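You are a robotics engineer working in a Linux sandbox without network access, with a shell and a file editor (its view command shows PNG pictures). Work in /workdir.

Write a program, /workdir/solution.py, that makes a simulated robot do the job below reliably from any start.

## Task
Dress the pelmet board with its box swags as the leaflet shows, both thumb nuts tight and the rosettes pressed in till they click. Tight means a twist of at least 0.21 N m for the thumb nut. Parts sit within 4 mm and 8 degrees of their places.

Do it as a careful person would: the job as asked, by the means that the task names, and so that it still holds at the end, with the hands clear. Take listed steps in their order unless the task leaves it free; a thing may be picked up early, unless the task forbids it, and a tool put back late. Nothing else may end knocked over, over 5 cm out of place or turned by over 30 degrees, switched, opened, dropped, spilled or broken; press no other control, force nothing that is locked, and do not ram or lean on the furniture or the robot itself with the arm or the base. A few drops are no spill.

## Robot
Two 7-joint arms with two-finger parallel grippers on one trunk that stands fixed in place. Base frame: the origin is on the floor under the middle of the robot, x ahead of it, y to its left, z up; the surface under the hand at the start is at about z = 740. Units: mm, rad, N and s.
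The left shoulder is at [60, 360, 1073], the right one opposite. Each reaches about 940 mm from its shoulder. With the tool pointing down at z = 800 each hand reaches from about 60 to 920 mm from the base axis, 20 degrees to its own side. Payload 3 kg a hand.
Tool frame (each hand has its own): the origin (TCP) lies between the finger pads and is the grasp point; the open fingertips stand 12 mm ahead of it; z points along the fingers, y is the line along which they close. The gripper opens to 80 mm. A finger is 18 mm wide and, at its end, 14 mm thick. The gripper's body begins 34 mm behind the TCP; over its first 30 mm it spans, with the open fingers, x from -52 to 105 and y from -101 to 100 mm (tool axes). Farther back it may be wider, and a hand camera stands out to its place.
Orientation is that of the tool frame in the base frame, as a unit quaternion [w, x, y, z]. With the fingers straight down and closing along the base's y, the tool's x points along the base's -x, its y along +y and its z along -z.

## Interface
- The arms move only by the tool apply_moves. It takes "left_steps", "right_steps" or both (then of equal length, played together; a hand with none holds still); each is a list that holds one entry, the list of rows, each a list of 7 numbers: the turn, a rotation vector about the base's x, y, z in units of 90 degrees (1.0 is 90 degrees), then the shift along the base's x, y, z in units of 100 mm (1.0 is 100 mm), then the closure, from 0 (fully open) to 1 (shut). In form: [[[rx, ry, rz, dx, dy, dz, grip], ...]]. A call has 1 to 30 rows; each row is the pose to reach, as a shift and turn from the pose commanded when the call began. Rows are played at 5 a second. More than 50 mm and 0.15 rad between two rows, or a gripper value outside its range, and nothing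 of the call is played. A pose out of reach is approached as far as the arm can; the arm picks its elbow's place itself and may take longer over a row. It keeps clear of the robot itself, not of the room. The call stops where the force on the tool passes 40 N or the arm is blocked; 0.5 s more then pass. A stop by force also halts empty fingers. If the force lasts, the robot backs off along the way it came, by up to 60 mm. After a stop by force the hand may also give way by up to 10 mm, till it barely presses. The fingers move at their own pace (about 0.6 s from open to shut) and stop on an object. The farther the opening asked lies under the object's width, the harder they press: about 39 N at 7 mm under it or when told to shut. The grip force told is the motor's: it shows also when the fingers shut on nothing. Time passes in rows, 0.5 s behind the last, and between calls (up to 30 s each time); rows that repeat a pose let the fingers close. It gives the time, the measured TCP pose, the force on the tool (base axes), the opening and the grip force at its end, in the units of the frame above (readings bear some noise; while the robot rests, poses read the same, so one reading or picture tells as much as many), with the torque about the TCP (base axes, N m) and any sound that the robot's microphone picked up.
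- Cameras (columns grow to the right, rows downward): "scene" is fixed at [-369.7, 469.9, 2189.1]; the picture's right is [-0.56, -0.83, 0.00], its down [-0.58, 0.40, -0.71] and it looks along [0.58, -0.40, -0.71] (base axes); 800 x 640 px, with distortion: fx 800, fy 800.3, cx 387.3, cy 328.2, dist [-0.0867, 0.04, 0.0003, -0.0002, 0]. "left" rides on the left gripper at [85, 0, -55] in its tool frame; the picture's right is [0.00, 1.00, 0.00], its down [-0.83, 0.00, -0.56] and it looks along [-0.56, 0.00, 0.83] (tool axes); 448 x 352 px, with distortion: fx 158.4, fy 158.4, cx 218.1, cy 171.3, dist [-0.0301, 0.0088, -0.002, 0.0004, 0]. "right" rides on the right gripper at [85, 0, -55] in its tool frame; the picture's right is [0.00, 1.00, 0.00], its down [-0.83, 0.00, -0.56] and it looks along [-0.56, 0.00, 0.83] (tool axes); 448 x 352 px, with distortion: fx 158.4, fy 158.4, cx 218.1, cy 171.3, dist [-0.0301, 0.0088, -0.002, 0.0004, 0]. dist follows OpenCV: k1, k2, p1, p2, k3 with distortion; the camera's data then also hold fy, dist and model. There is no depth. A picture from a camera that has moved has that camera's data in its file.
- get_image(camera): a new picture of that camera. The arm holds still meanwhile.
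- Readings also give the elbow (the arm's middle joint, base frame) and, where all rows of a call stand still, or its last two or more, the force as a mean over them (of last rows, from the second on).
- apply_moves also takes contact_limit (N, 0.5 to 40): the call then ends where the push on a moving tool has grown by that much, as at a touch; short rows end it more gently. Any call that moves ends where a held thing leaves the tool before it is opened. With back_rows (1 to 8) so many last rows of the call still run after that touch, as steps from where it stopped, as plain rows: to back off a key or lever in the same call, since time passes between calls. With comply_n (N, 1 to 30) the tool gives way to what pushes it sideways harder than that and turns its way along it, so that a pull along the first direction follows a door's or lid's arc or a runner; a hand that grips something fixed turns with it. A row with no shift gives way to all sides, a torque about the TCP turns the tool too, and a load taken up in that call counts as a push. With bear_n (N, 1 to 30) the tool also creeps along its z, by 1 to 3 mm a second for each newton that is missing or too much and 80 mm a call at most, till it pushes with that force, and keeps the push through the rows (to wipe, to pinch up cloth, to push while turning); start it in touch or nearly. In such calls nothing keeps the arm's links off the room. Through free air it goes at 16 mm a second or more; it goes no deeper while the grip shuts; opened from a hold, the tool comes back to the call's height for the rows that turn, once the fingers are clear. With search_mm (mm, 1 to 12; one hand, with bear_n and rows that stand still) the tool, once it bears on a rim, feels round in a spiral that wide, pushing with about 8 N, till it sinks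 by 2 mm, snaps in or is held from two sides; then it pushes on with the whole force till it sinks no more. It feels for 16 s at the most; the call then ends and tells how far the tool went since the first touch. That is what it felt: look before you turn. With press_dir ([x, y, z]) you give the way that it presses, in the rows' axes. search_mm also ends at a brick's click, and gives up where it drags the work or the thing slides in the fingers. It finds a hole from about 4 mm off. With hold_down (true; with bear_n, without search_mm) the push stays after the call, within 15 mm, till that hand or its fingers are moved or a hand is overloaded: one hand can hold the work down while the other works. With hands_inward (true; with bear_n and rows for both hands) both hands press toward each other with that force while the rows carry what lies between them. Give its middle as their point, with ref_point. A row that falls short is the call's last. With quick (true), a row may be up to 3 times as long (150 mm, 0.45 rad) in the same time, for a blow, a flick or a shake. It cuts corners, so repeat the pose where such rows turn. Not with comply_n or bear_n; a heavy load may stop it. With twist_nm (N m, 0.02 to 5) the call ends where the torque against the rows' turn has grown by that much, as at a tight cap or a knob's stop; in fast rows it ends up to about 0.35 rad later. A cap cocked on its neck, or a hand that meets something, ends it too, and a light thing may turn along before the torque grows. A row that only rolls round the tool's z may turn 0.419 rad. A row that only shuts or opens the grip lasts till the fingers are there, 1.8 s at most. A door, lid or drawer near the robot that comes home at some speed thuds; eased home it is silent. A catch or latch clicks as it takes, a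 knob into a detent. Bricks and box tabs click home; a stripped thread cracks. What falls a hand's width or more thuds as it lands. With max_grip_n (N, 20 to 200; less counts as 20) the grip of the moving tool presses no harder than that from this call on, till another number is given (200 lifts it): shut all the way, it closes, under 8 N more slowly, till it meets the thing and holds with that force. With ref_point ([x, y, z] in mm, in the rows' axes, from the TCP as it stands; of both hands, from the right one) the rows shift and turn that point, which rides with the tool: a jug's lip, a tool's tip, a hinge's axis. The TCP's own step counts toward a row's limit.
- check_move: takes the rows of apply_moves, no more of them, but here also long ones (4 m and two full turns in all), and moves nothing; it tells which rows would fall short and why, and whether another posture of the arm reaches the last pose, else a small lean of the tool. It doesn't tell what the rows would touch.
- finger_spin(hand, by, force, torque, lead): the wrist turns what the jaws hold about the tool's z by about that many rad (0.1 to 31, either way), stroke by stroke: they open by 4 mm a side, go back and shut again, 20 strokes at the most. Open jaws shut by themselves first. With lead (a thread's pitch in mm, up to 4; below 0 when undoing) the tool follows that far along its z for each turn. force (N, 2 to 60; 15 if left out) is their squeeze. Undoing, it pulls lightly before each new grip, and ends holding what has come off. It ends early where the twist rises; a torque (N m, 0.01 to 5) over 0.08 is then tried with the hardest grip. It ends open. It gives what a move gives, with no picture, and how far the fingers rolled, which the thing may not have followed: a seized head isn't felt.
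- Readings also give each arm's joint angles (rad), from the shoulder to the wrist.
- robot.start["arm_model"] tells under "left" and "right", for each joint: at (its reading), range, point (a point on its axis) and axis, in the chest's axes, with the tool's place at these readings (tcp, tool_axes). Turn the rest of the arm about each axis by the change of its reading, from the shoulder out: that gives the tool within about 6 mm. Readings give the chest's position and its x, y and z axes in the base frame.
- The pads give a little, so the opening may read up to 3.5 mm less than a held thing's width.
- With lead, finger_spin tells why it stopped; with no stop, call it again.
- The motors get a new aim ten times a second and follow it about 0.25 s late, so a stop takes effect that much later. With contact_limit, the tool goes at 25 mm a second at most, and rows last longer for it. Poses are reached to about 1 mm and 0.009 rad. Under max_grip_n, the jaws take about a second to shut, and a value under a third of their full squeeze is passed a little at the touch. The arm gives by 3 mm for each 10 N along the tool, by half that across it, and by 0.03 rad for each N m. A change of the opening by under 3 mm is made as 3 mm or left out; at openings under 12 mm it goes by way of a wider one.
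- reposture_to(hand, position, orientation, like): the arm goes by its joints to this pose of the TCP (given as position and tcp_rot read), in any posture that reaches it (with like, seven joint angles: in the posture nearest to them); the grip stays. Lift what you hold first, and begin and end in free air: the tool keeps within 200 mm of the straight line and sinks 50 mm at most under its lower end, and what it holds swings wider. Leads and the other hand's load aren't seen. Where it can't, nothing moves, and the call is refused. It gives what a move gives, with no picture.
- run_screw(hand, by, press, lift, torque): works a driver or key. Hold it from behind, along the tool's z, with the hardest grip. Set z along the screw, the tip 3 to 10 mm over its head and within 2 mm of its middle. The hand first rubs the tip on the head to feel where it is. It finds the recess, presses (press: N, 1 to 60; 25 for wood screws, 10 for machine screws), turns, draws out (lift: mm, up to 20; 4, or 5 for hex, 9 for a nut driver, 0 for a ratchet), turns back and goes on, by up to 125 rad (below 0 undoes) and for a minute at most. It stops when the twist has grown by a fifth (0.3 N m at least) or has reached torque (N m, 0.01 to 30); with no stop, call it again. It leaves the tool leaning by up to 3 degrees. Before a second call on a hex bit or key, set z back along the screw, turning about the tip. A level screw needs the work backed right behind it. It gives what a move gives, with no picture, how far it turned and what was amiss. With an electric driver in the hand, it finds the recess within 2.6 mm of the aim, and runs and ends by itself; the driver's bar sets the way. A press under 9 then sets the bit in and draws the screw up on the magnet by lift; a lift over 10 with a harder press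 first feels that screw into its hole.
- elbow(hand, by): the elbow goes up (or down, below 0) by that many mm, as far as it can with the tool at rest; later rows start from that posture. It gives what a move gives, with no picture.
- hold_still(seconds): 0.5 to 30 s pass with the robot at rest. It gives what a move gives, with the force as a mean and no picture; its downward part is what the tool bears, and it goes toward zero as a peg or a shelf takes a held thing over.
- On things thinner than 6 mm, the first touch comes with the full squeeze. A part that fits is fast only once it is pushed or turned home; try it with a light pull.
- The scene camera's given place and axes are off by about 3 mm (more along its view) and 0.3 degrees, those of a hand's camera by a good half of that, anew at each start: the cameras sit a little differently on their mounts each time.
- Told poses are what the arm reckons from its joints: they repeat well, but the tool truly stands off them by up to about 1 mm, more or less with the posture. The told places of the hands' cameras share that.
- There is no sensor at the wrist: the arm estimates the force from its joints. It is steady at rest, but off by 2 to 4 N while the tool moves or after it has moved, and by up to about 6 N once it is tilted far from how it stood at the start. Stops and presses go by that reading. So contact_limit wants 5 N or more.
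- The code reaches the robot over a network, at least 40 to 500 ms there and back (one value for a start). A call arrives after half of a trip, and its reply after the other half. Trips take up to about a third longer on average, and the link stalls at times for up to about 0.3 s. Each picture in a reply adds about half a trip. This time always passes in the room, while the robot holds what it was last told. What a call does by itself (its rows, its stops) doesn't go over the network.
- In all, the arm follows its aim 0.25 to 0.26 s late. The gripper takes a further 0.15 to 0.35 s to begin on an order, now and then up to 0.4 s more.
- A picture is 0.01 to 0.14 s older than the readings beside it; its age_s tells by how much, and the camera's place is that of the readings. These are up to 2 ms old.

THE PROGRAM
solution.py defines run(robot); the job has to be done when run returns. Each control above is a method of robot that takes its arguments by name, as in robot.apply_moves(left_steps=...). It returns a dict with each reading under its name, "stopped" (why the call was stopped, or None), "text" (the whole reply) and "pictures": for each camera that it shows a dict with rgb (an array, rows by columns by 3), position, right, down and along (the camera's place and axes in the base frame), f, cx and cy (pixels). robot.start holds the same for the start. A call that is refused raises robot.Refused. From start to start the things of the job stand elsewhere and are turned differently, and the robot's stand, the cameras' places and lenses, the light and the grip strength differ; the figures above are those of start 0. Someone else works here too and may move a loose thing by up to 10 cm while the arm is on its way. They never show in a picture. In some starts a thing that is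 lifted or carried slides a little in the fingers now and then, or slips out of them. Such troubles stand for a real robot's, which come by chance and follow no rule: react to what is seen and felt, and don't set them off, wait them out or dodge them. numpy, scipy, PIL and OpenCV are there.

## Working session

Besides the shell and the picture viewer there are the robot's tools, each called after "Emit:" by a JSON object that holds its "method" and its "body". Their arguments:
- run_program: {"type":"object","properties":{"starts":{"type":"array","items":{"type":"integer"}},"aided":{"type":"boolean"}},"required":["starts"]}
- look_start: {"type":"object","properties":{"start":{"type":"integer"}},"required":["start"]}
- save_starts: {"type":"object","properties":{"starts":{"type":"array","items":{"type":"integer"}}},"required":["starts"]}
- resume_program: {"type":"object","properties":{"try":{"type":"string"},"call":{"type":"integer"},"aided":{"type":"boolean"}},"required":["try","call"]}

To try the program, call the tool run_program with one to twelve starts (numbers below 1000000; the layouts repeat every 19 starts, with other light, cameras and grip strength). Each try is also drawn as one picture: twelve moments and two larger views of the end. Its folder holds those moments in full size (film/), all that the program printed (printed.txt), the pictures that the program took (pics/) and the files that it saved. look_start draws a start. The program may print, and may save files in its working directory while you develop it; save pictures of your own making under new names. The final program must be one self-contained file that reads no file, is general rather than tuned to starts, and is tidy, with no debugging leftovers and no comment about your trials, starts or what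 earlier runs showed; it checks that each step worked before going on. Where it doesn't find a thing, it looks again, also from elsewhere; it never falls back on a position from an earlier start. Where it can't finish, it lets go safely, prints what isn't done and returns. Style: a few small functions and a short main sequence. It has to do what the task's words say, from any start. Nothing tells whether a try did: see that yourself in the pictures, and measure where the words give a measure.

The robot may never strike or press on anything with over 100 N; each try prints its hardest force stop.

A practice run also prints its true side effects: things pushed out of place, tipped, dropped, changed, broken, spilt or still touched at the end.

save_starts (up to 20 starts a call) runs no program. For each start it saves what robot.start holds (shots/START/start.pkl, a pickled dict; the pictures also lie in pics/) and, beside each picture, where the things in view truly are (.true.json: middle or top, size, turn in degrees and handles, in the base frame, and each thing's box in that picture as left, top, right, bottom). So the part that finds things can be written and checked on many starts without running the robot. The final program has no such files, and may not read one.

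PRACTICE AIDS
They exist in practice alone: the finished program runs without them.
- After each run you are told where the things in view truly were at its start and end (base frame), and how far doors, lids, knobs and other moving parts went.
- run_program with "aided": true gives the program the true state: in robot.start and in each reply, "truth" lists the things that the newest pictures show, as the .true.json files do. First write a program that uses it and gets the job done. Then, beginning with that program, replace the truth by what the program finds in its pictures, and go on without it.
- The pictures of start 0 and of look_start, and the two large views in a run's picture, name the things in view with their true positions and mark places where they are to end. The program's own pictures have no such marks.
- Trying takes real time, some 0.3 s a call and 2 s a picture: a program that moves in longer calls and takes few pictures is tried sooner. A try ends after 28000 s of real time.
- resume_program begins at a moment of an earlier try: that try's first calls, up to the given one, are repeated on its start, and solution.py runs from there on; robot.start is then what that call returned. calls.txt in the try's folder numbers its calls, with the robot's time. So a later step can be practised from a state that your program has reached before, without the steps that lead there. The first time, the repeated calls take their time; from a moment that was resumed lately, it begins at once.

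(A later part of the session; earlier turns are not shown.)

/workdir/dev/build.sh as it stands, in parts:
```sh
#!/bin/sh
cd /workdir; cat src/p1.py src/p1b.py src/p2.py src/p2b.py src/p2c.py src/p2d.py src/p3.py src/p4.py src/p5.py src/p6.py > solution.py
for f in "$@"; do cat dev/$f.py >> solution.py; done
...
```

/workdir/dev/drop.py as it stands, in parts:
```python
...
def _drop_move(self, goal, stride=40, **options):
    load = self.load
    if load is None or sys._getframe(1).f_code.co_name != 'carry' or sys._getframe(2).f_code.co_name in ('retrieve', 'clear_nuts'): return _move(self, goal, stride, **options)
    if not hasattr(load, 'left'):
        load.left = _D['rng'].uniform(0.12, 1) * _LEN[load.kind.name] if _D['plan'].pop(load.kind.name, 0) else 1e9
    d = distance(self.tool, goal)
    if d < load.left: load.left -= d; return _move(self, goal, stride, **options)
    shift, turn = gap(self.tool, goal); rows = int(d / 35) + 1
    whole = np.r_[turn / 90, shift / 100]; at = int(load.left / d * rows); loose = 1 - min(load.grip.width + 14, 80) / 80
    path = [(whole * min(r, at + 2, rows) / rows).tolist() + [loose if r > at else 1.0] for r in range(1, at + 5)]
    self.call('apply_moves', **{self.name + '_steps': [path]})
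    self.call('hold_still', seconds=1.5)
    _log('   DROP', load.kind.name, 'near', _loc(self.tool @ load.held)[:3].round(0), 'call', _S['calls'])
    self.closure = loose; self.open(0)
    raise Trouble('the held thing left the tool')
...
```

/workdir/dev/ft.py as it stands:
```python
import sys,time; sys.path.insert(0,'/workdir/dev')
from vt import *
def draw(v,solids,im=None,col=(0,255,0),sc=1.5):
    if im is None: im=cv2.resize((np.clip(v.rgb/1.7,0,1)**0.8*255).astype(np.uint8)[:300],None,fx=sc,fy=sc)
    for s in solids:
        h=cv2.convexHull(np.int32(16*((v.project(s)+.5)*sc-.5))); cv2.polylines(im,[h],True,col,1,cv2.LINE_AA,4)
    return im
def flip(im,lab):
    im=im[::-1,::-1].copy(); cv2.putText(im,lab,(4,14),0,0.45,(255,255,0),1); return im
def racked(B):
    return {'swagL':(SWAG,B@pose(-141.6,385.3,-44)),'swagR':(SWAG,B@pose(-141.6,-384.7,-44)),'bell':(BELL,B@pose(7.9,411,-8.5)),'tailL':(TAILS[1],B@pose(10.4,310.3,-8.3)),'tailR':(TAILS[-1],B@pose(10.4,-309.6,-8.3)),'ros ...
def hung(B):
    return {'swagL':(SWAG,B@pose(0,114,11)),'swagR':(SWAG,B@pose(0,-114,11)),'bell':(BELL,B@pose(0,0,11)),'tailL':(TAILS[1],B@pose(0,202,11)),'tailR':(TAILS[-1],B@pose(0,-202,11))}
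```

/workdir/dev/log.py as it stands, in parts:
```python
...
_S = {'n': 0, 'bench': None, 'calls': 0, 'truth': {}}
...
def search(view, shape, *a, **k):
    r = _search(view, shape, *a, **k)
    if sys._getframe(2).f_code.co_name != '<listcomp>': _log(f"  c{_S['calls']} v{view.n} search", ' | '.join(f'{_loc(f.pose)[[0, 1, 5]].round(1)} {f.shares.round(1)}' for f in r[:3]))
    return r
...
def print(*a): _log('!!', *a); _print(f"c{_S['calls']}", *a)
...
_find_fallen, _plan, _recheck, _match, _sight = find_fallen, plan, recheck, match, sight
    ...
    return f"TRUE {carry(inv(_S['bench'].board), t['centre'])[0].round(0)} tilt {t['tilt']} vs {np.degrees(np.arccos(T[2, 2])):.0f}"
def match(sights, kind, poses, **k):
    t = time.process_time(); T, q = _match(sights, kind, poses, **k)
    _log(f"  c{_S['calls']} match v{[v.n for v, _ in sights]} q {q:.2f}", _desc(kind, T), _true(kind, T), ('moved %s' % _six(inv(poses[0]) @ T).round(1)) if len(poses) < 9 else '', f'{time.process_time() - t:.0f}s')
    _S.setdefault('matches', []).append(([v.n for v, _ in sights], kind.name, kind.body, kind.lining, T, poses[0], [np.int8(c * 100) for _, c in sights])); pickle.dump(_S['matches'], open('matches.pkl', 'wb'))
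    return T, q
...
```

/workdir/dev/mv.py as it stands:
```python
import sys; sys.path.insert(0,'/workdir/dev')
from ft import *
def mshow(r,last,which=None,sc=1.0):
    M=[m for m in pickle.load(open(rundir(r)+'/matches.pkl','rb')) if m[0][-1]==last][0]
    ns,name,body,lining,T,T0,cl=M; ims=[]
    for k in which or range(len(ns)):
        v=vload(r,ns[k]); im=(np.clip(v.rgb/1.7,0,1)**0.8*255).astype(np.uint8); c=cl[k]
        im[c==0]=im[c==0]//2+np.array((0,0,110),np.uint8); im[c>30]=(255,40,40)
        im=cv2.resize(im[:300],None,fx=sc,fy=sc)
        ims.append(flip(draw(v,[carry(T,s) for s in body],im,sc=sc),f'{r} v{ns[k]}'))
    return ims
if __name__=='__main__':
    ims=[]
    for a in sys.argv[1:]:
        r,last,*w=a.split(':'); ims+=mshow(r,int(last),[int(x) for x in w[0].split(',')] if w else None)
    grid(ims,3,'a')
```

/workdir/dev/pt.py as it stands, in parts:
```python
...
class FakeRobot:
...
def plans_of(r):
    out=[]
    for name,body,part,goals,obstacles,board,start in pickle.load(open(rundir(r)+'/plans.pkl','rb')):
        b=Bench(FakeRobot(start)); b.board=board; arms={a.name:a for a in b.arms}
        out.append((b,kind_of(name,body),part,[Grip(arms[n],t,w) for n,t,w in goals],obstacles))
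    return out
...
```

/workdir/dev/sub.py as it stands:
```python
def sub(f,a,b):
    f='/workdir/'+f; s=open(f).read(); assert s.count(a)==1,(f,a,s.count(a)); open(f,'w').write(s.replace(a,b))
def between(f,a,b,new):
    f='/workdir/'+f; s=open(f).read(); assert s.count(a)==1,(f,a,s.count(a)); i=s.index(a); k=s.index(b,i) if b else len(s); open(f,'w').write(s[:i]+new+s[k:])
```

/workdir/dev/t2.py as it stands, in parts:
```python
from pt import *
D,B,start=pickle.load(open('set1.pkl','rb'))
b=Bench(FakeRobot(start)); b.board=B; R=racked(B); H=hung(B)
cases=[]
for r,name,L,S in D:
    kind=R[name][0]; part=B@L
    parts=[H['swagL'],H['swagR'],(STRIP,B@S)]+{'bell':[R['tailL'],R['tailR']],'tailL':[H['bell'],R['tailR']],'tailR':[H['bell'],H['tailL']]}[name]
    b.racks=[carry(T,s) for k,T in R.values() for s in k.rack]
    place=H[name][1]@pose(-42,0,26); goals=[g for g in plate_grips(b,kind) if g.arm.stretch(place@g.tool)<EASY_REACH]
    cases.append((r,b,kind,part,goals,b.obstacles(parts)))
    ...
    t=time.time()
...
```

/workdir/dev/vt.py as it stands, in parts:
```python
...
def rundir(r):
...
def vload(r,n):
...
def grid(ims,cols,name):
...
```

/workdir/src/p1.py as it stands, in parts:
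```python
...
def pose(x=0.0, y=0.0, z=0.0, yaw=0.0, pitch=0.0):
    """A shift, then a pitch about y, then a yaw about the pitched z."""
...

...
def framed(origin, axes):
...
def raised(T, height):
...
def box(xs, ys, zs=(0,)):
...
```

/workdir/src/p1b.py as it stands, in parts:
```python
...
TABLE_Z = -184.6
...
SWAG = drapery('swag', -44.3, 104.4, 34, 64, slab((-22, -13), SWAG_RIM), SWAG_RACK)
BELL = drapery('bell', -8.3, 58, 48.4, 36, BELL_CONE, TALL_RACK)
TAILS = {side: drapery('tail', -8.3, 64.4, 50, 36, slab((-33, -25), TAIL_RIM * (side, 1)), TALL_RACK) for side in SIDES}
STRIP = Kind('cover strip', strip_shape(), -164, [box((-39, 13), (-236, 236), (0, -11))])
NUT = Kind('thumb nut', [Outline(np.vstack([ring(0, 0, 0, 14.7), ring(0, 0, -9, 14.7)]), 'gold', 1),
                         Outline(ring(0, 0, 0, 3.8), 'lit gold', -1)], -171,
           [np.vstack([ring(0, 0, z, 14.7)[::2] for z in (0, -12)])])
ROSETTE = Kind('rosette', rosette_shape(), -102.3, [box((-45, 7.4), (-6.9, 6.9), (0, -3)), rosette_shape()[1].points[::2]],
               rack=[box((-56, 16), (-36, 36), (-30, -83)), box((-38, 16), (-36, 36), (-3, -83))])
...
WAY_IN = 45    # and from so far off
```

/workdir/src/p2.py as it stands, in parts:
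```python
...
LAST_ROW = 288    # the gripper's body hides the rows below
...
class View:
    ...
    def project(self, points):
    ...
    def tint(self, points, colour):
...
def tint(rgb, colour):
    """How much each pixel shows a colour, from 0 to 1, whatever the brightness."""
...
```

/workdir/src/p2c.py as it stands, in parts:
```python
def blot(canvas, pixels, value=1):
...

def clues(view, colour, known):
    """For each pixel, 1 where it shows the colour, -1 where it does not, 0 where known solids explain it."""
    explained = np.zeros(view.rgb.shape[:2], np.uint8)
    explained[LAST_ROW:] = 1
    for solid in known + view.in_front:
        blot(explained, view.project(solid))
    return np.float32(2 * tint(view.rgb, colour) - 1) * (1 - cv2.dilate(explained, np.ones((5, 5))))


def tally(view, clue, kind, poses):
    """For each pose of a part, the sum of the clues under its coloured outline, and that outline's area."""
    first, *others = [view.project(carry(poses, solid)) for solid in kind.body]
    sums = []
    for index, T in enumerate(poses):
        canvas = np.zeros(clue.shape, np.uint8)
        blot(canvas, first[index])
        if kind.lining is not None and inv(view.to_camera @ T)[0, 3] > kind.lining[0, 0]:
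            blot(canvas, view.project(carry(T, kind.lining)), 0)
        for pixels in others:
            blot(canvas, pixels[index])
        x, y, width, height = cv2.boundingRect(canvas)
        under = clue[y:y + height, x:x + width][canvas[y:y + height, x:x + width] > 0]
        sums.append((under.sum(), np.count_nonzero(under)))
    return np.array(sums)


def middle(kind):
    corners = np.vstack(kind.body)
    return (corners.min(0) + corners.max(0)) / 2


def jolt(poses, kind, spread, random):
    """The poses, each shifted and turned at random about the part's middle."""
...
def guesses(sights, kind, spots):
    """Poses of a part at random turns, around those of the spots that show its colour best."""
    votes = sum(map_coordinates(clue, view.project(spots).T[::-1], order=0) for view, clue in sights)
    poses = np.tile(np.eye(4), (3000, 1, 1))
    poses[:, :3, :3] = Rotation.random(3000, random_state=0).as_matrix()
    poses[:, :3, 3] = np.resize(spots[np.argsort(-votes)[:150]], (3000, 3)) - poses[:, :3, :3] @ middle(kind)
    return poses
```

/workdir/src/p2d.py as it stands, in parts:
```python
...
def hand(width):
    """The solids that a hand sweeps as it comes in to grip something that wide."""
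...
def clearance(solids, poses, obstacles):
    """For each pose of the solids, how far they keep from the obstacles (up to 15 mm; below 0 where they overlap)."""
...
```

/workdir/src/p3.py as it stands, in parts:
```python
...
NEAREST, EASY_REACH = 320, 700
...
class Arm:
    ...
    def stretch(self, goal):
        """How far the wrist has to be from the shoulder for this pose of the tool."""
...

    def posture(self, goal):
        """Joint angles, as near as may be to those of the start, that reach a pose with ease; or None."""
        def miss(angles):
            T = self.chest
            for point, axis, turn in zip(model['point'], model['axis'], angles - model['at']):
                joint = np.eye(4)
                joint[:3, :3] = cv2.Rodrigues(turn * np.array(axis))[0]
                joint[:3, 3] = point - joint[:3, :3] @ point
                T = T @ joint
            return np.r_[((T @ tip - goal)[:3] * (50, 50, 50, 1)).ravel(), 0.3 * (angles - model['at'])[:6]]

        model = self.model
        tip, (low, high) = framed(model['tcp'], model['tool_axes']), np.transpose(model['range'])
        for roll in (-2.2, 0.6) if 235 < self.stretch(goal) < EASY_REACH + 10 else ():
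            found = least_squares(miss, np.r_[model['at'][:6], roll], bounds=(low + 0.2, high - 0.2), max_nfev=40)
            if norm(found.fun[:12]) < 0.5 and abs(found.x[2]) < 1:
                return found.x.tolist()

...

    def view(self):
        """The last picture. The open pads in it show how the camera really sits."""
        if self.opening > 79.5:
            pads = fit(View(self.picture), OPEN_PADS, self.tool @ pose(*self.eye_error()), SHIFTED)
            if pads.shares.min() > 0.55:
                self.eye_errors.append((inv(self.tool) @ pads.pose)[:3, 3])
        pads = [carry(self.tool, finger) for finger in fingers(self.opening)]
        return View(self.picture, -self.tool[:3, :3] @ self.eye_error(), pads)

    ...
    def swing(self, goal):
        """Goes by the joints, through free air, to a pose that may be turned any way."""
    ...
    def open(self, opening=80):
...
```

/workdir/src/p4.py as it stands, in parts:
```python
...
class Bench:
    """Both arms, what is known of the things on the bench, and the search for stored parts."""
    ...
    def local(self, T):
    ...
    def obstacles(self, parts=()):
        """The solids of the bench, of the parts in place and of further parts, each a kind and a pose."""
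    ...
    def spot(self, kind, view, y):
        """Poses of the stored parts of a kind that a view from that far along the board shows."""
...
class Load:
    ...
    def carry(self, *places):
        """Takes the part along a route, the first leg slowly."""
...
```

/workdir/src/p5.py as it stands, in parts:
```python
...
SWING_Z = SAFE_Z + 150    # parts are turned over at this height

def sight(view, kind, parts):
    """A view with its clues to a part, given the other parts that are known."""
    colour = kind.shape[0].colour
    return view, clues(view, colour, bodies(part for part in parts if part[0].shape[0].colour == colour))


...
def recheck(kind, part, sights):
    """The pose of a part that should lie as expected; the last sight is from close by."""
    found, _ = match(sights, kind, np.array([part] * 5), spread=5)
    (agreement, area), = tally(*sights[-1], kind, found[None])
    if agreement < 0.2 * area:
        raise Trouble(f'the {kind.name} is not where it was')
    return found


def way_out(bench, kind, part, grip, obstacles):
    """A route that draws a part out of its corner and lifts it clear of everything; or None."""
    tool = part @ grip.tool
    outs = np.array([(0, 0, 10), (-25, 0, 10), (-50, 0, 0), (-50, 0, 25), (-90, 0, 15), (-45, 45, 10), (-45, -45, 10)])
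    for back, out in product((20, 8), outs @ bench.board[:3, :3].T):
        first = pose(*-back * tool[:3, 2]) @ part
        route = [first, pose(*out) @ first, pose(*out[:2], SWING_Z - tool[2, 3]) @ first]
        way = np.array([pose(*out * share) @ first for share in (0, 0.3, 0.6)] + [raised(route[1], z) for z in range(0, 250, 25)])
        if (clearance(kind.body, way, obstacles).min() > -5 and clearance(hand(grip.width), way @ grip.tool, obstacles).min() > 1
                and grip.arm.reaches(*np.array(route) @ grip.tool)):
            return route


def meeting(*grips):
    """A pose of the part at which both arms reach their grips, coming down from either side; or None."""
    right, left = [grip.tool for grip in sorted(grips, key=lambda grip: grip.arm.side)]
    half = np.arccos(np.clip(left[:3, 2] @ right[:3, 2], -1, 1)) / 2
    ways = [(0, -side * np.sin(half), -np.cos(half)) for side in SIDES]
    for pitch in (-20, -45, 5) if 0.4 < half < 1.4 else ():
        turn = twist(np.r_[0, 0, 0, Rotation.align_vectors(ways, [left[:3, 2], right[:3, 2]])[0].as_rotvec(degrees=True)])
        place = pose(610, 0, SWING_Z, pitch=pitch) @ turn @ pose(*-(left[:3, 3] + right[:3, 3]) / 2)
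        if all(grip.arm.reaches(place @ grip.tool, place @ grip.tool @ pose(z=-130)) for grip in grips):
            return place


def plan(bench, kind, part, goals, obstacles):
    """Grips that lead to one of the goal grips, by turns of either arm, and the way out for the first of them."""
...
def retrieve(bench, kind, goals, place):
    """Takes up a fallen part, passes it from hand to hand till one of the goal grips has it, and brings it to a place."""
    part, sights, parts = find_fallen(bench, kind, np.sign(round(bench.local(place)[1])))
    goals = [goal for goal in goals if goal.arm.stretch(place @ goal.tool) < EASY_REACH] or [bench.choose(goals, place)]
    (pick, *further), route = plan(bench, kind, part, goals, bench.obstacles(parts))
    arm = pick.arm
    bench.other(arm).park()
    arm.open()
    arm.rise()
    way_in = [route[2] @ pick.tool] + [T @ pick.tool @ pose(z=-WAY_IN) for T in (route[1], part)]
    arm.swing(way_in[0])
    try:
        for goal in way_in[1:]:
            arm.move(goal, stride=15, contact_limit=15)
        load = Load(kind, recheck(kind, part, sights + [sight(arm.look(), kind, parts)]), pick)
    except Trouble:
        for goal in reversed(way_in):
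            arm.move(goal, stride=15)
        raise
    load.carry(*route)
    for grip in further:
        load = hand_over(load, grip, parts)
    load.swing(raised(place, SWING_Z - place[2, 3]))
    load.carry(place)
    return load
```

View /workdir/view/a.png

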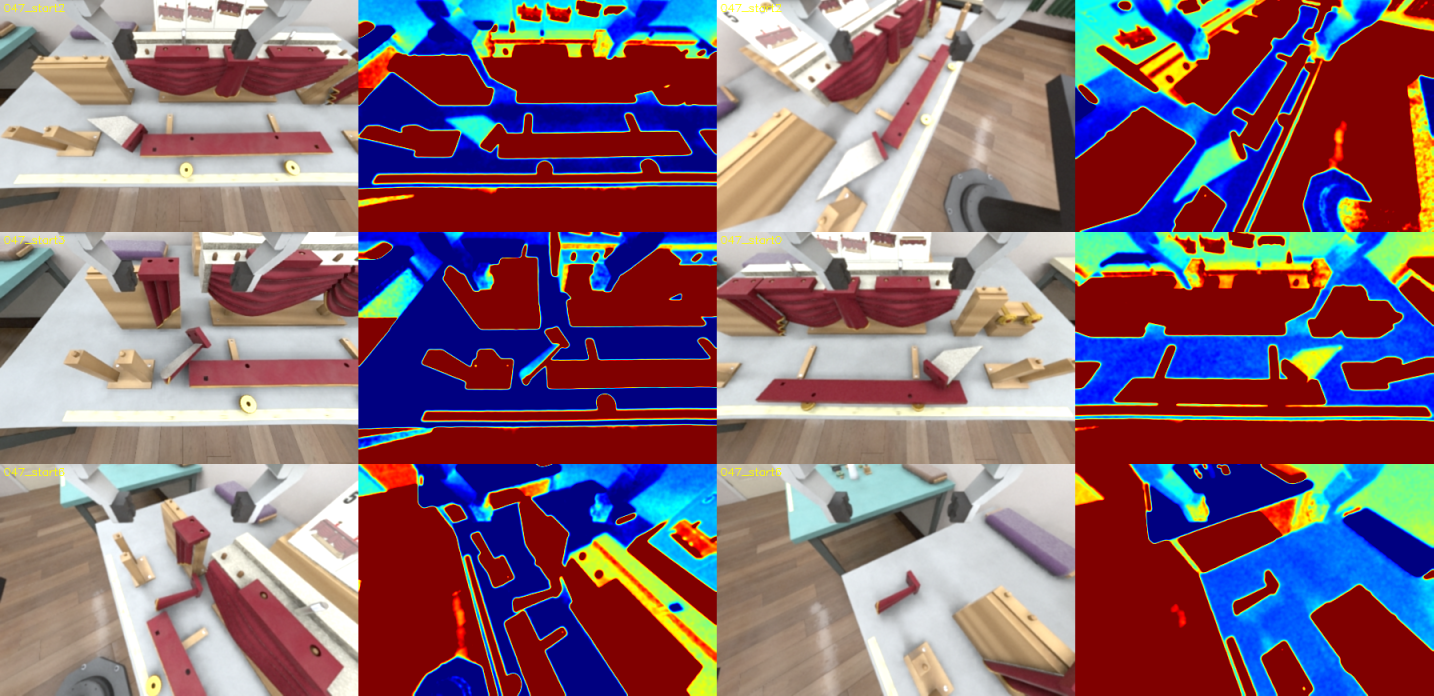

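```bash
cd /workdir; cat > dev/t5.py <<'E'
from pt import *
b,kind,part,goals,obst=plans_of('047_start6')[1]
chain,route=plan(b,kind,part,goals,obst); pick=chain[0]
for T in [route[2]@pick.tool]+[T@pick.tool@pose(z=-WAY_IN) for T in (route[1],part)]+[part@pick.tool,route[0]@pick.tool]:
    q=pick.arm.posture(T); print(b.local(T).round(0),round(pick.arm.stretch(T)),q and np.round(q,2))
print(np.array(pick.arm.model['range']).T, np.array(b.arms[0].model['range']).T)
for r,n,pts in (('047_start2',55,[(-80,320),(-60,0),(-190,0)]),('047_start2',59,[(-80,320),(-60,0),(-190,0)]),('047_start0',58,[(-70,-275),(-60,0),(-80,-100)])):
    v=vload(r,n); B=v.d['board']; rgb=cv2.GaussianBlur(v.rgb,(0,0),1.2)
    for x,y in pts:
        u,w=v.project(carry(B,[(x,y,TABLE_Z+5)]))[0].astype(int); p=rgb[w,u]; print(r,n,x,y,p,'%.3f'%(p@(.5,.5,-1)/(p.sum()+.1)))
E
cd dev; python3 t5.py; sed -n '/c228/,/c236/p' ../runs/047_start6/log.txt | cut -c1-200;  sed -n '226,236p' ../runs/047_start6/calls.txt
```

```text
[-170.  540.  277.] 415 [ 0.07 -0.45 -0.1   2.39 -0.22  0.66 -3.13]
[-193.  535.  -74.] 315 [ 1.08  0.5  -0.9   2.4   2.24  0.13  1.18]
[-183.  537. -101.] 333 [-0.53  0.38  0.35  2.33 -2.35  0.16 -1.14]
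[-160.  542. -139.] 370 [-0.55  0.53  0.38  2.24 -2.38  0.22 -1.16]
[-170.  540. -122.] 353 [-0.52  0.46  0.34  2.28 -2.38  0.19 -1.13]
[[-2.86 -1.73 -2.86  0.1  -2.86 -0.58 -3.65]
 [ 2.86  1.73  2.86  3.04  2.86  3.12  2.08]] [[-2.86 -1.73 -2.86  0.1  -2.86 -0.58 -3.65]
 [ 2.86  1.73  2.86  3.04  2.86  3.12  2.08]]
047_start2 55 -80 320 [1.55 1.53 1.46] 0.017
047_start2 55 -60 0 [1.26 1.3  1.32] -0.011
047_start2 55 -190 0 [1.28 1.31 1.34] -0.010
047_start2 59 -80 320 [1.84 1.81 1.73] 0.017
047_start2 59 -60 0 [1.46 1.49 1.52] -0.010
047_start2 59 -190 0 [1.45 1.48 1.5 ] -0.008
047_start0 58 -70 -275 [1.58 1.58 1.48] 0.021
047_start0 58 -60 0 [1.31 1.35 1.36] -0.007
047_start0 58 -80 -100 [1.2  1.23 1.24] -0.006
  c228 match v[49, 50, 51, 52, 53, 54, 55, 56] q 0.51 centre [-110.  560. -156.] up [0.07 1.   0.03] TRUE [-112.  559. -154.] tilt 92 vs 88 moved [ 0.6 -0.5  0.5 -0.9  0.5 -4.9] 3s
  c229 t499 l open/apply_ [-182.44  536.76 -100.82  -46.94  -12.11  168.17] F [-0.8, 0.2, -0.4] o 31.9   
  c231 t504 l open/apply_ [-159.35  543.78 -138.92  -48.53   -4.63  170.24] F [-2.3, -0.5, 0.2] o 15.2   
!! the left hand cannot reach; 3 more tries
  c240 t529 l sink/apply_ [-159.55  542.48 -140.02  -49.07   -4.63  170.08] F [-0.2, -1.1, 1.9] o 15.2  row 21 (left hand): touch 
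  c241 t531 l open/apply_ [-159.55  542.48 -140.02  -49.07   -4.63  170.08] F [0.4, -1.1, 1.2] o 23.2   
  c243 t534 l open/apply_ [-175.95  541.56 -114.72  -49.07   -4.63  170.08] F [-0.3, -0.1, -1.8] o 80.0   
      TRUTH fabric bell [625. 410. 771. 178.  92.] tool [ 677.02  248.42 1074.58]
  c247 v57 search [  9.3 310.4   0.2] [0.5 1.  1. ] | [-98.1 512.9   1.2] [0.3 0.  0.5] | [-139.5  272.8    0.2] [0.6 0.  0. ]
  c250 v58 search [   8.8 -310.2    0.3] [0.5 1.  1. ] | [-118.8 -274.6    0.4] [0.4 0.  0. ] | [-139.3 -274.7   -0.1] [0.4 0.  0. ]
  c253 v59 search [  8.9 310.2  -0. ] [0.4 1.  1. ] | [-123.3  484.     0.2] [0.3 0.  0.4] | [-48.5 328.1  40.3] [0.2 0.4 0. ]
  c256 v60 search [   8.9 -310.    -0.2] [0.5 0.8 1. ] | [ -46.7 -328.5  -40.4] [0.1 0.2 0.3] | [-147.3 -253.9   -0.4] [0.5 0.  0. ]
  c259 v61 search [  9.4 310.1   0.4] [0.4 1.  1. ] | [-89.9 559.5  -0.1] [0.4 0.  0.5] | [ -7.  337.8  25.1] [0.3 0.4 0. ]
  c262 v62 search [   8.9 -309.3   -0.3] [0.4 1.  1. ] | [-110.5 -324.6    0. ] [0.4 0.3 0. ] | [ -18.5 -371.4  -14.4] [0.3 0.3 0. ]
  c265 v63 search [ 36.6 307.   -1.1] [0.4 0.4 1. ] | [ 36.4 284.3   0.8] [0.3 1.  0. ] | [-136.6  261.6    0.2] [0.6 0.3 0. ]
  c265 v63 search [  9.5 310.4   0.2] [0.8 1.  1. ] | [-97.2 515.   -1.2] [0.3 0.  0.6] | [-118.8  270.     0.4] [0.5 0.  0.3]
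  c265 v63 search [-150.1  377.9    0.3] [0.  0.4 0.5] | [-150.   418.    -0.4] [0.  0.3 0.5] | [-148.4  338.7   -0.2] [0.  0.5 0. ]
  c268 v64 search [-125.7   -1.1    0.5] [1.  1.  1.  0.4 0.2] | [-125.9   36.3    0.5] [0.8 0.  0.  0.2 0. ] | [-125.3  -38.9    0.4] [0.8 0.  0.  0.  0.1]
  c268 v64 search [-194.6 -126.2    0. ] [1. 1.] | [-194.6  123.3   -0. ] [1. 1.] | [-137.1  349.7   -0. ] [0.5 0. ]
  c270 v65 search [-126.4   -0.8    0.5] [1.  0.4 1.  0.2 0.4] | [-126.9   36.     0.5] [0.8 0.  0.1 0.1 0. ] | [-126.2  -38.5    0.5] [0.8 0.  0.  0.  0.1]
  c270 v65 search [-195.3 -125.8    0. ] [1. 1.] | [-195.7  123.7   -0. ] [1. 1.] | [-141.1 -410.8    0. ] [0.  0.5]
  c272 v66 search [  35.9 -305.3    0.4] [0.3 1.  0.4] | [  36.5 -283.    -0.3] [0.3 0.  1. ] | [ -12.8 -306.   -41.5] [0.4 0.  0.4]
  c272 v66 search [   9.1 -310.1    0.2] [0.7 1.  1. ] | [-117.7 -271.5    0.7] [0.5 0.3 0. ] | [-138.3 -271.9    0.1] [0.6 0.  0. ]
  c272 v66 search [  47.7 -404.4    0.4] [0.9 0.9 1. ] | [  47.8 -476.7   -0.2] [0.9 0.9 1. ] | [-149.9 -457.9    1.1] [0.  0.4 0.4]
  c272 match v[63, 64, 65, 66] q 0.31 centre [-111.  560. -153.] up [0.46 0.89 0.06] TRUE [-112.  561. -154.] tilt 92 vs 87  3s
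  c281 match v[63, 64, 65, 66, 67, 68, 69] q 0.35 centre [-109.  562. -155.] up [0.21 0.98 0.03] TRUE [-112.  561. -154.] tilt 92 vs 88  5s
   PLAN [('l', [-31.0, 20.0, -104.0], [0.0, -0.9, 0.5], 14), ('r', [-13.0, 0.0, 5.0], [0.0, 0.0, -1.0], 48)] down [ 0.54  0.14 -0.83] out [-11.  -3.  27.] 1s
  c285 match v[63, 64, 65, 66, 67, 68, 69, 70] q 0.51 centre [-109.  561. -156.] up [0.06 1.   0.01] TRUE [-112.  561. -154.] tilt 92 vs 89 moved [ 0.4 -4.4 -0.4  1.1  1.5 -8.7] 3s
  c286 t651 l open/apply_ [-183.45  539.06 -103.02  -47.74  -15.94  165.23] F [-1.3, 0.0, -1.1] o 31.6   
  c288 t655 l open/apply_ [-158.05  545.38 -138.42  -47.19   -3.9   169.57] F [-1.1, -1.3, -0.3] o 15.2   
!! the left hand cannot reach; 2 more tries
  c297 t680 l sink/apply_ [-157.35  546.18 -139.62  -47.31   -4.26  170.  ] F [-2.5, 0.0, 5.1] o 15.2   
  c298 t682 l open/apply_ [-157.45  546.18 -139.62  -47.14   -4.26  170.04] F [-2.2, -0.3, 0.2] o 23.2   
  c300 t685 l open/apply_ [-172.95  545.07 -116.82  -47.14   -4.26  170.04] F [-0.3, 0.9, -2.4] o 80.0   
      TRUTH fabric bell [627. 413. 771. 178.  92.] tool [ 677.35  248.28 1074.67]
  c304 v71 search [  9.1 310.4   0.3] [0.5 1.  1. ] | [-97.5 515.3   1.4] [0.4 0.  0.5] | [-139.5  272.7    0.1] [0.6 0.  0. ]
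  c307 v72 search [   8.9 -310.3    0.2] [0.5 1.  1. ] | [-118.7 -275.2    0.4] [0.4 0.  0. ] | [ -15.9 -330.1  -40.6] [0.3 0.  0.1]
  c310 v73 search [  8.5 309.9   0.2] [0.4 1.  1. ] | [-129.3  464.4  -23.9] [0.2 0.3 0.5] | [-48.  327.3  35.7] [0.3 0.4 0. ]
  c313 v74 search [   9.  -310.2   -0.3] [0.4 0.8 0.8] | [ -57.7 -305.6    2.4] [0.1 0.2 0.4] | [ -48.  -327.7  -35.5] [0.3 0.  0.3]
  c316 v75 search [  9.3 310.2   0.7] [0.3 1.  1. ] | [-89.5 561.3  -0.1] [0.4 0.  0.5] | [-112.   322.3    0.4] [0.5 0.  0.3]
      drift [ 0.02  0.17 -1.37 -0.04 -0.09  0.12]
  c319 v76 search [   9.8 -308.7   -0.2] [0.4 1.  1. ] | [-110.6 -324.6    0.4] [0.4 0.2 0. ] | [  -6.8 -337.1  -24.4] [0.3 0.  0.4]
226 491.6 s apply_moves
227 493.7 s apply_moves
228 493.9 s get_image
229 499.3 s apply_moves
230 502.0 s apply_moves
231 503.5 s apply_moves
232 505.2 s apply_moves
233 506.2 s apply_moves
234 509.6 s apply_moves
235 513.5 s apply_moves
236 517.1 s apply_moves
```

```bash
cd /workdir; python3 - <<'E'
import sys; sys.path.insert(0,'dev')
from sub import *
between('src/p2c.py','def clues(','def middle(','''def clues(view, colour, known):
    """For each pixel, from -1 to 1, whether it shows the colour and whether a lining; 0 where known solids explain it."""
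    explained = np.zeros(view.rgb.shape[:2], np.uint8)
    explained[LAST_ROW:] = 1
    for solid in known + view.in_front:
        blot(explained, view.project(np.linspace(solid, solid[:, None], 9).reshape(-1, 3)))
    coloured = np.minimum(2 * tint(view.rgb, colour), 1)
    cream = np.interp(view.rgb @ (0.5, 0.5, -1) / (view.rgb.sum(-1) + 0.1), (-0.005, 0.012, 0.04, 0.06), (-1, 1, 1, 0))
    return np.float32([2 * coloured - 1, cream / 2 - coloured]) * (1 - cv2.dilate(explained, np.ones((5, 5))))


def tally(view, clue, kind, poses):
    """For each pose of a part, the sum of the clues under it, and the most that they could give."""
    first, *others = [view.project(carry(poses, solid)) for solid in kind.body]
    sums = []
    for index, T in enumerate(poses):
        canvas = np.zeros(clue.shape[1:], np.uint8)
        blot(canvas, first[index])
        if kind.lining is not None and inv(view.to_camera @ T)[0, 3] > kind.lining[0, 0]:
            blot(canvas, view.project(carry(T, kind.lining)), 2)
        for pixels in others:
            blot(canvas, pixels[index])
        x, y, width, height = cv2.boundingRect(canvas)
        area = np.s_[y:y + height, x:x + width]
        front, back = clue[0][area][canvas[area] == 1], clue[1][area][canvas[area] == 2]
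        sums.append((front.sum() + back.sum(), len(front) + len(back) / 2))
    return np.array(sums)


''')
sub('src/p2c.py','map_coordinates(clue, ','map_coordinates(clue[0], ')
sub('src/p5.py','agreement < 0.2 * area','agreement <= 0')
sub('src/p5.py','(agreement, area), = tally(*sights[-1], kind, found[None])\n    if agreement <= 0:','if tally(*sights[-1], kind, found[None])[0, 0] <= 0:')
between('src/p3.py','    def posture(','    def view(','''    def posture(self, goal, last=None):
        """Joint angles that reach a pose with ease, close to the last ones if these are given; or None."""
        def miss(angles):
            T = self.chest
            for point, axis, turn in zip(model['point'], model['axis'], angles - model['at']):
                joint = np.eye(4)
                joint[:3, :3] = cv2.Rodrigues(turn * np.array(axis))[0]
                joint[:3, 3] = point - joint[:3, :3] @ point
                T = T @ joint
            return np.r_[((T @ tip - goal)[:3] * (50, 50, 50, 1)).ravel(), 0.3 * (angles - model['at'])[:6]]

        model = self.model
        tip, (low, high) = framed(model['tcp'], model['tool_axes']), np.transpose(model['range'])
        for seed in [last] if last else [model['at'][:6] + [roll] for roll in (-2.2, 0.6)]:
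            if 235 < self.stretch(goal) < EASY_REACH + 10:
                found = least_squares(miss, seed, bounds=(low + 0.2, high - 0.2), max_nfev=40)
                if norm(found.fun[:12]) < 0.5 and abs(found.x[2]) < 1 and not (last and abs(found.x - last).max() > 1.1):
                    return found.x.tolist()

    def reaches(self, *goals):
        """Whether it can go from one of the poses to the next without changing its posture much."""
        angles = None
        return all(angles := self.posture(goal, angles) for goal in goals)

''')
between('src/p5.py','def way_out(','def meeting(','''def way_in(part, route, grip):
    """Where the tool goes, from high up to just before the grip."""
    return [route[2] @ grip.tool] + [T @ grip.tool @ pose(z=-WAY_IN) for T in (route[1], part)]


def way_out(bench, kind, part, grip, obstacles):
    """A route that draws a part out of its corner and lifts it clear of everything; or None."""
    tool = part @ grip.tool
    outs = np.array([(0, 0, 10), (-25, 0, 10), (-50, 0, 0), (-50, 0, 25), (-90, 0, 15), (-45, 45, 10), (-45, -45, 10)])
    for back, out in product((20, 8), outs @ bench.board[:3, :3].T):
        first = pose(*-back * tool[:3, 2]) @ part
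        route = [first, pose(*out) @ first, pose(*out[:2], SWING_Z - tool[2, 3]) @ first]
        way = np.array([pose(*out * share) @ first for share in (0, 0.3, 0.6)] + [raised(route[1], z) for z in range(0, 250, 25)])
        if clearance(kind.body, way, obstacles).min() > -5 and clearance(hand(grip.width), way @ grip.tool, obstacles).min() > 1:
            return route if grip.arm.reaches(*way_in(part, route, grip), tool) else None


''')
sub('src/p5.py',"""    way_in = [route[2] @ pick.tool] + [T @ pick.tool @ pose(z=-WAY_IN) for T in (route[1], part)]
    arm.swing(way_in[0])
    try:
        for goal in way_in[1:]:""","""    way = way_in(part, route, pick)
    arm.swing(way[0])
    try:
        for goal in way[1:]:""")
sub('src/p5.py',"reversed(way_in)","reversed(way)")
sub('src/p5.py',"reaches(place @ grip.tool, place @ grip.tool @ pose(z=-130))","reaches(place @ grip.tool @ pose(z=-130), place @ grip.tool)")
sub('dev/log.py',"[np.int8(c * 100) for _, c in sights]","[np.int8(c[0] * 100) for _, c in sights], _S.get('parts'), [v.in_front for v, _ in sights]")
sub('dev/log.py',"def match(sights","def sight(view, kind, parts):\n    _S['parts'] = [(k.name, k.body, T) for k, T in parts]; return _sight(view, kind, parts)\ndef match(sights")
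sub('dev/mv.py',"T0,cl=M","T0,cl,*_=M")
sub('dev/drop.py',"rows = int(d / 35) + 1","rows = int(max(d / 35, norm(turn) / 7)) + 1")
E
cat > dev/t6.py <<'E'
from pt import *
import re
def redo(r,last,name,placed):
    V=[vload(r,n) for n in range(last-6,last+1)]; B=V[0].d['board']; H=hung(B); kind=H[name][0]
    b=Bench(FakeRobot(plans_of('047_start1')[0][0].arms[0].robot.start)); b.board=B; parts=[H[p] for p in placed]; side=np.sign(round(b.local(H[name][1])[1]))
    for v,y in zip(V,(400,110,-110,-400)):
        stored = (STRIP, NUT) if abs(y) < 250 else (SWAG, BELL, TAILS[np.sign(y)], ROSETTE)
        parts += [(o, T) for o in stored if o is not kind or side * y < 0 for T in b.spot(o, v, y)]
    spots = carry(B, box(range(-240, 120, 10), range(-620, 620, 10), np.arange(TABLE_Z, 50, 10)))
    out=[]
    for k in (4,7):
        S=[sight(v,kind,parts) for v in V[:k]]; t=time.time(); T,q=match(S,kind,guesses(S,kind,spots))
        out.append('q %.2f %s tilt %.0f %.0fs'%(q,carry(inv(B)@T,middle(kind))[0].round(0),np.degrees(np.arccos(T[2,2])),time.time()-t))
    tr=[l for l in open(rundir(r)+'/log.txt') if f'{last}] q' in l][0]
    print(r,last,name,*out,re.search(r'TRUE.*? vs',tr).group(0))
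    return flip(draw(V[4],[carry(T,s) for s in kind.body],sc=1),r)
S=['swagL','swagR']
if __name__=='__main__':
  grid([redo('047_start0',62,'tailR',S+['bell','tailL']),redo('047_start2',60,'tailL',S+['bell']),redo('047_start3',40,'bell',S),redo('047_start6',38,'bell',S),redo('047_start6',55,'bell',S),redo('047_start1',60,'tailL',S+['bell']),redo('046_start1',93,'tailL',S+['bell']),redo('047_start2',38,'bell',S),redo('047_start0',38,'bell',S)],3,'a')
E
cd dev; python3 t6.py; python3 t2.py | cut -c1-150
```

```text
047_start0 62 tailR q 0.59 [ -94. -250. -151.] tilt 88 3s q 0.52 [-102. -257. -141.] tilt 94 6s TRUE [ -88. -252. -151.] tilt 88 vs
047_start2 60 tailL q 0.51 [ -92.  290. -144.] tilt 96 3s q 0.53 [ -91.  290. -148.] tilt 92 6s TRUE [ -84.  299. -160.] tilt 90 vs
047_start3 40 bell q 0.60 [-100.  277. -152.] tilt 90 3s q 0.57 [ -99.  277. -153.] tilt 88 6s TRUE [-102.  279. -152.] tilt 88 vs
047_start6 38 bell q 0.67 [ -67.  258. -155.] tilt 90 3s q 0.65 [ -66.  258. -155.] tilt 89 5s TRUE [ -71.  258. -154.] tilt 92 vs
047_start6 55 bell q 0.39 [-112.  559. -156.] tilt 90 2s q 0.45 [-111.  559. -156.] tilt 91 5s TRUE [-112.  559. -154.] tilt 92 vs
047_start1 60 tailL q 0.70 [ -55.  172. -177.] tilt 73 2s q 0.72 [ -56.  173. -177.] tilt 75 4s TRUE [ -55.  177. -177.] tilt 77 vs
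046_start1 93 tailL q 0.36 [ -58.   61. -105.] tilt 179 3s q 0.48 [ -59.   65. -105.] tilt 176 5s TRUE [-57.  63. -99.] tilt 180 vs
047_start2 38 bell q 0.43 [-60.  34. -39.] tilt 144 2s q 0.53 [ -23.    4. -110.] tilt 42 4s TRUE [ -52.    2. -123.] tilt 10 vs
047_start0 38 bell q 0.79 [ -53.  -25. -171.] tilt 64 2s q 0.79 [ -53.  -25. -171.] tilt 65 4s TRUE [ -55.  -23. -171.] tilt 62 vs
040_start0 bell [ -49.    0. -127.] [('r', [-29.0, 0.0, -6.0], 58), ('l', [-32.0, 0.0, -104.0], 60), ('r', [-13.0, 0.0, 5.0], 48)][ 0.5  0.  -0.9][-10
040_start0 tail [ -50.  165. -131.] [('l', [-1.0, 32.0, -5.0], 12), ('r', [-29.0, -20.0, -86.0], 8), ('l', [-14.0, 0.0, 5.0], 50)][ 0.7  0.2 -0.7][-13
040_start0 tail [ -33. -223. -154.] NONE 1.1s
040_start1 bell [ -68.  185. -141.] [('r', [-32.0, 0.0, -47.0], 44), ('l', [-32.0, 0.0, -104.0], 60), ('r', [-13.0, 0.0, 5.0], 48)][ 0.5 -0.1 -0.9][-1
040_start1 tail [ -64. -120. -149.] [('r', [3.0, -26.0, -5.0], 12), ('l', [-29.0, -20.0, -137.0], 8), ('r', [-14.0, 0.0, 5.0], 50)][ 0.4  0.1 -0.9][-8
040_start2 bell [ -56.   -2. -127.] [('r', [-29.0, 0.0, -6.0], 58), ('l', [-32.0, 0.0, -104.0], 60), ('r', [-13.0, 0.0, 5.0], 48)][ 0.4 -0.  -0.9][-8.
040_start2 tail [ -46. -224. -154.] NONE 1.1s
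040_start5 bell [-100.  271. -177.] [('r', [-36.0, 0.0, -6.0], 58), ('l', [-32.0, 0.0, -104.0], 60), ('r', [-13.0, 0.0, 5.0], 48)][ 0.4 -0.  -0.9][-7.
040_start5 tail [ -50.  106. -151.] [('r', [-1.0, 32.0, -5.0], 12), ('l', [-29.0, -20.0, -86.0], 8), ('r', [-14.0, 0.0, 5.0], 50)][ 0.6 -0.1 -0.8][-13
040_start5 tail [ -57. -231. -155.] NONE 2.0s
040_start6 tail [ -40.  261. -143.] [('r', [-2.0, 31.0, -5.0], 12), ('l', [-29.0, -20.0, -86.0], 8), ('r', [-14.0, 0.0, 5.0], 50)][ 0.6 -0.1 -0.8][-12
040_start13 tail [ -64.  222. -155.] [('r', [3.0, 26.0, -5.0], 12), ('l', [-29.0, -20.0, -86.0], 8), ('r', [-14.0, 0.0, 5.0], 50)][ 0.6 -0.2 -0.8][-12
040_start13 tail [ -23. -235. -163.] NONE 1.1s
046_start0 bell [ -52.   -9. -171.] [('l', [-32.0, 0.0, -75.0], 52), ('r', [-9.0, 0.0, 6.0], 58)][ 0.2 -0.  -1. ][-54.   1.  20.] 2.2s
046_start1 bell [ -72.  195. -136.] [('r', [-32.0, 0.0, -47.0], 44), ('l', [-32.0, 0.0, -104.0], 60), ('r', [-13.0, 0.0, 5.0], 48)][ 0.5 -0.2 -0.8][-1
046_start1 tail [-54.  87. -97.] NONE 2.0s
```

View /workdir/view/a.png

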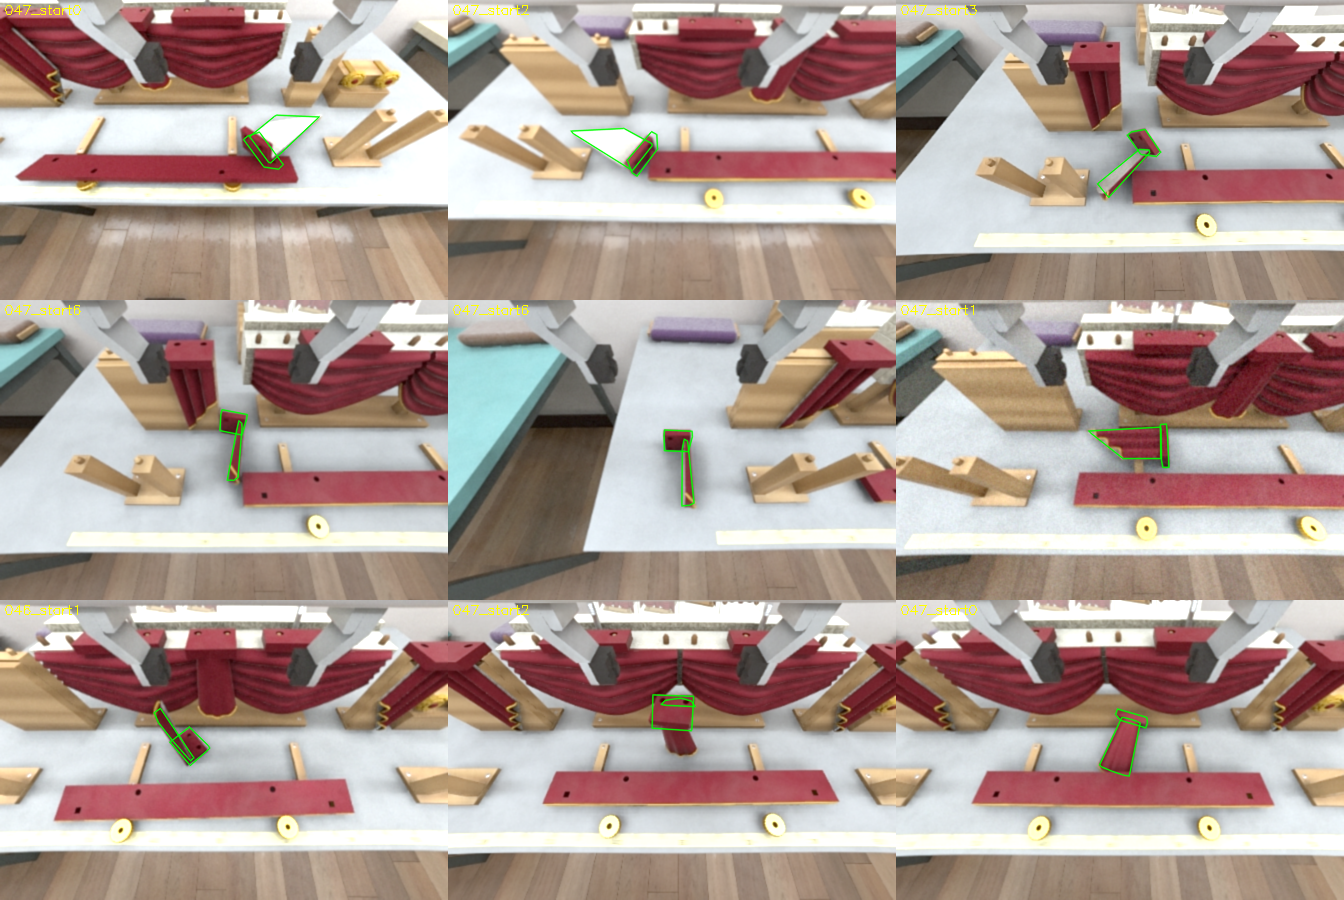

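```bash
cd /workdir; python3 - <<'E'
import sys; sys.path.insert(0,'dev')
from sub import *
between('src/p2c.py','def match(',None,'''def match(sights, kind, poses, ground=(), spread=30):
    """Improves guesses at the pose of a part that may rest on some solids. Returns the best and its fit, up to 1."""
    def score(poses):
        astray = (abs(clearance(kind.body, poses, ground)) - 3).clip(0) if ground else 0
        sums, most = sum(tally(view, clue, kind, poses) for view, clue in sights).T
        return sums - most * astray / 40, most

    random, scores = np.random.default_rng(), score(poses)[0]
    for kept, size in zip(np.geomspace(min(len(poses), 300), 2, 26).astype(int), np.geomspace(spread, 1.5, 26)):
        best = np.argsort(-scores)[:kept]
        trials = jolt(np.repeat(poses[best], max(400 // kept, 8), 0), kind, size, random).reshape(kept, -1, 4, 4)
        trials[:, 0] = poses[best]
        scores = score(trials.reshape(-1, 4, 4))[0].reshape(kept, -1)
        poses, scores = trials[np.arange(kept), scores.argmax(1)], scores.max(1)
    best = poses[scores.argmax()]
    return best, scores.max() / (score(best[None])[1][0] + 100)


def guesses(sights, kind, spots, count=8000):
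    """Poses of a part at random turns, around those of the spots that show its colour best."""
    votes = sum(map_coordinates(clue[0], view.project(spots).T[::-1], order=0) for view, clue in sights)
    poses = np.tile(np.eye(4), (count, 1, 1))
    poses[:, :3, :3] = Rotation.random(count).as_matrix()
    poses[:, :3, 3] = np.resize(spots[np.argsort(-votes)[:200]], (count, 3)) - poses[:, :3, :3] @ middle(kind)
    return poses
''')
sub('dev/t6.py',"match(S,kind,guesses(S,kind,spots))","match(S,kind,guesses(S,kind,spots),b.obstacles(parts))")
sub('dev/t6.py',"for k in (4,7):","for k in (7,7):")
E
cd dev; python3 t6.py
```

```text
047_start0 62 tailR q 0.52 [ -98. -251. -142.] tilt 90 12s q 0.52 [ -97. -250. -145.] tilt 88 12s TRUE [ -88. -252. -151.] tilt 88 vs
047_start2 60 tailL q 0.66 [ -90.  297. -155.] tilt 94 13s q 0.44 [ -95.  289. -145.] tilt 88 13s TRUE [ -84.  299. -160.] tilt 90 vs
047_start3 40 bell q 0.57 [-100.  278. -153.] tilt 87 11s q 0.57 [ -99.  277. -153.] tilt 87 11s TRUE [-102.  279. -152.] tilt 88 vs
047_start6 38 bell q 0.64 [ -66.  258. -156.] tilt 90 10s q 0.64 [ -67.  258. -156.] tilt 90 10s TRUE [ -71.  258. -154.] tilt 92 vs
047_start6 55 bell q 0.45 [-111.  559. -156.] tilt 90 9s q 0.45 [-111.  559. -156.] tilt 90 10s TRUE [-112.  559. -154.] tilt 92 vs
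047_start1 60 tailL q 0.72 [ -55.  174. -177.] tilt 75 8s q 0.72 [ -55.  174. -177.] tilt 75 8s TRUE [ -55.  177. -177.] tilt 77 vs
046_start1 93 tailL q 0.49 [ -59.   66. -105.] tilt 176 10s q 0.48 [ -59.   65. -104.] tilt 177 9s TRUE [-57.  63. -99.] tilt 180 vs
047_start2 38 bell q 0.76 [ -53.    2. -120.] tilt 11 10s q 0.75 [ -54.    3. -119.] tilt 10 10s TRUE [ -52.    2. -123.] tilt 10 vs
047_start0 38 bell q 0.78 [ -53.  -24. -170.] tilt 62 9s q 0.79 [ -53.  -25. -170.] tilt 62 9s TRUE [ -55.  -23. -171.] tilt 62 vs
```

```bash
cd /workdir/dev; cat > t7.py <<'E'
from t6 import *
import t6,pt
_m=match; keep={}
def m2(S,kind,*a,**k):
    T,q=_m(S,kind,*a,**k); keep.update(S=S,T=T,kind=kind); return T,q
t6.match=m2
ims=[]
for a in (('047_start0',62,'tailR',S+['bell','tailL']),('047_start2',60,'tailL',S+['bell'])):
    redo(*a)
    for v,c in [keep['S'][k] for k in ((2,3,4,5,6) if a[0][-1]=='0' else (0,1,4,5,6))]:
        u,w=v.project(carry(keep['T'],middle(keep['kind'])))[0].astype(int)
        for im in ((np.clip(v.rgb/2,0,1)**0.8*255).astype(np.uint8),np.uint8(np.dstack([c[0]*127+128,(c[1]*255+128).clip(0,255),c[0]*0+128]))):
            im=draw(v,[carry(keep['T'],s) for s in keep['kind'].body],cv2.resize(im,None,fx=2,fy=2),col=(0,0,255),sc=2)
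            ims.append(flip(np.pad(im,((300,300),(300,300),(0,0)))[2*w+190:2*w+410,2*u+180:2*u+420],''))
grid(ims[0:10:2]+ims[1:10:2]+ims[10::2]+ims[11::2],5,'a')
E
python3 t7.py
```

```text
047_start0 62 tailR q 0.52 [ -98. -250. -143.] tilt 89 11s q 0.50 [ -98. -252. -140.] tilt 90 11s TRUE [ -88. -252. -151.] tilt 88 vs
047_start2 60 tailL q 0.34 [ -94.  279. -148.] tilt 83 11s q 0.64 [ -92.  297. -152.] tilt 95 11s TRUE [ -84.  299. -160.] tilt 90 vs
```

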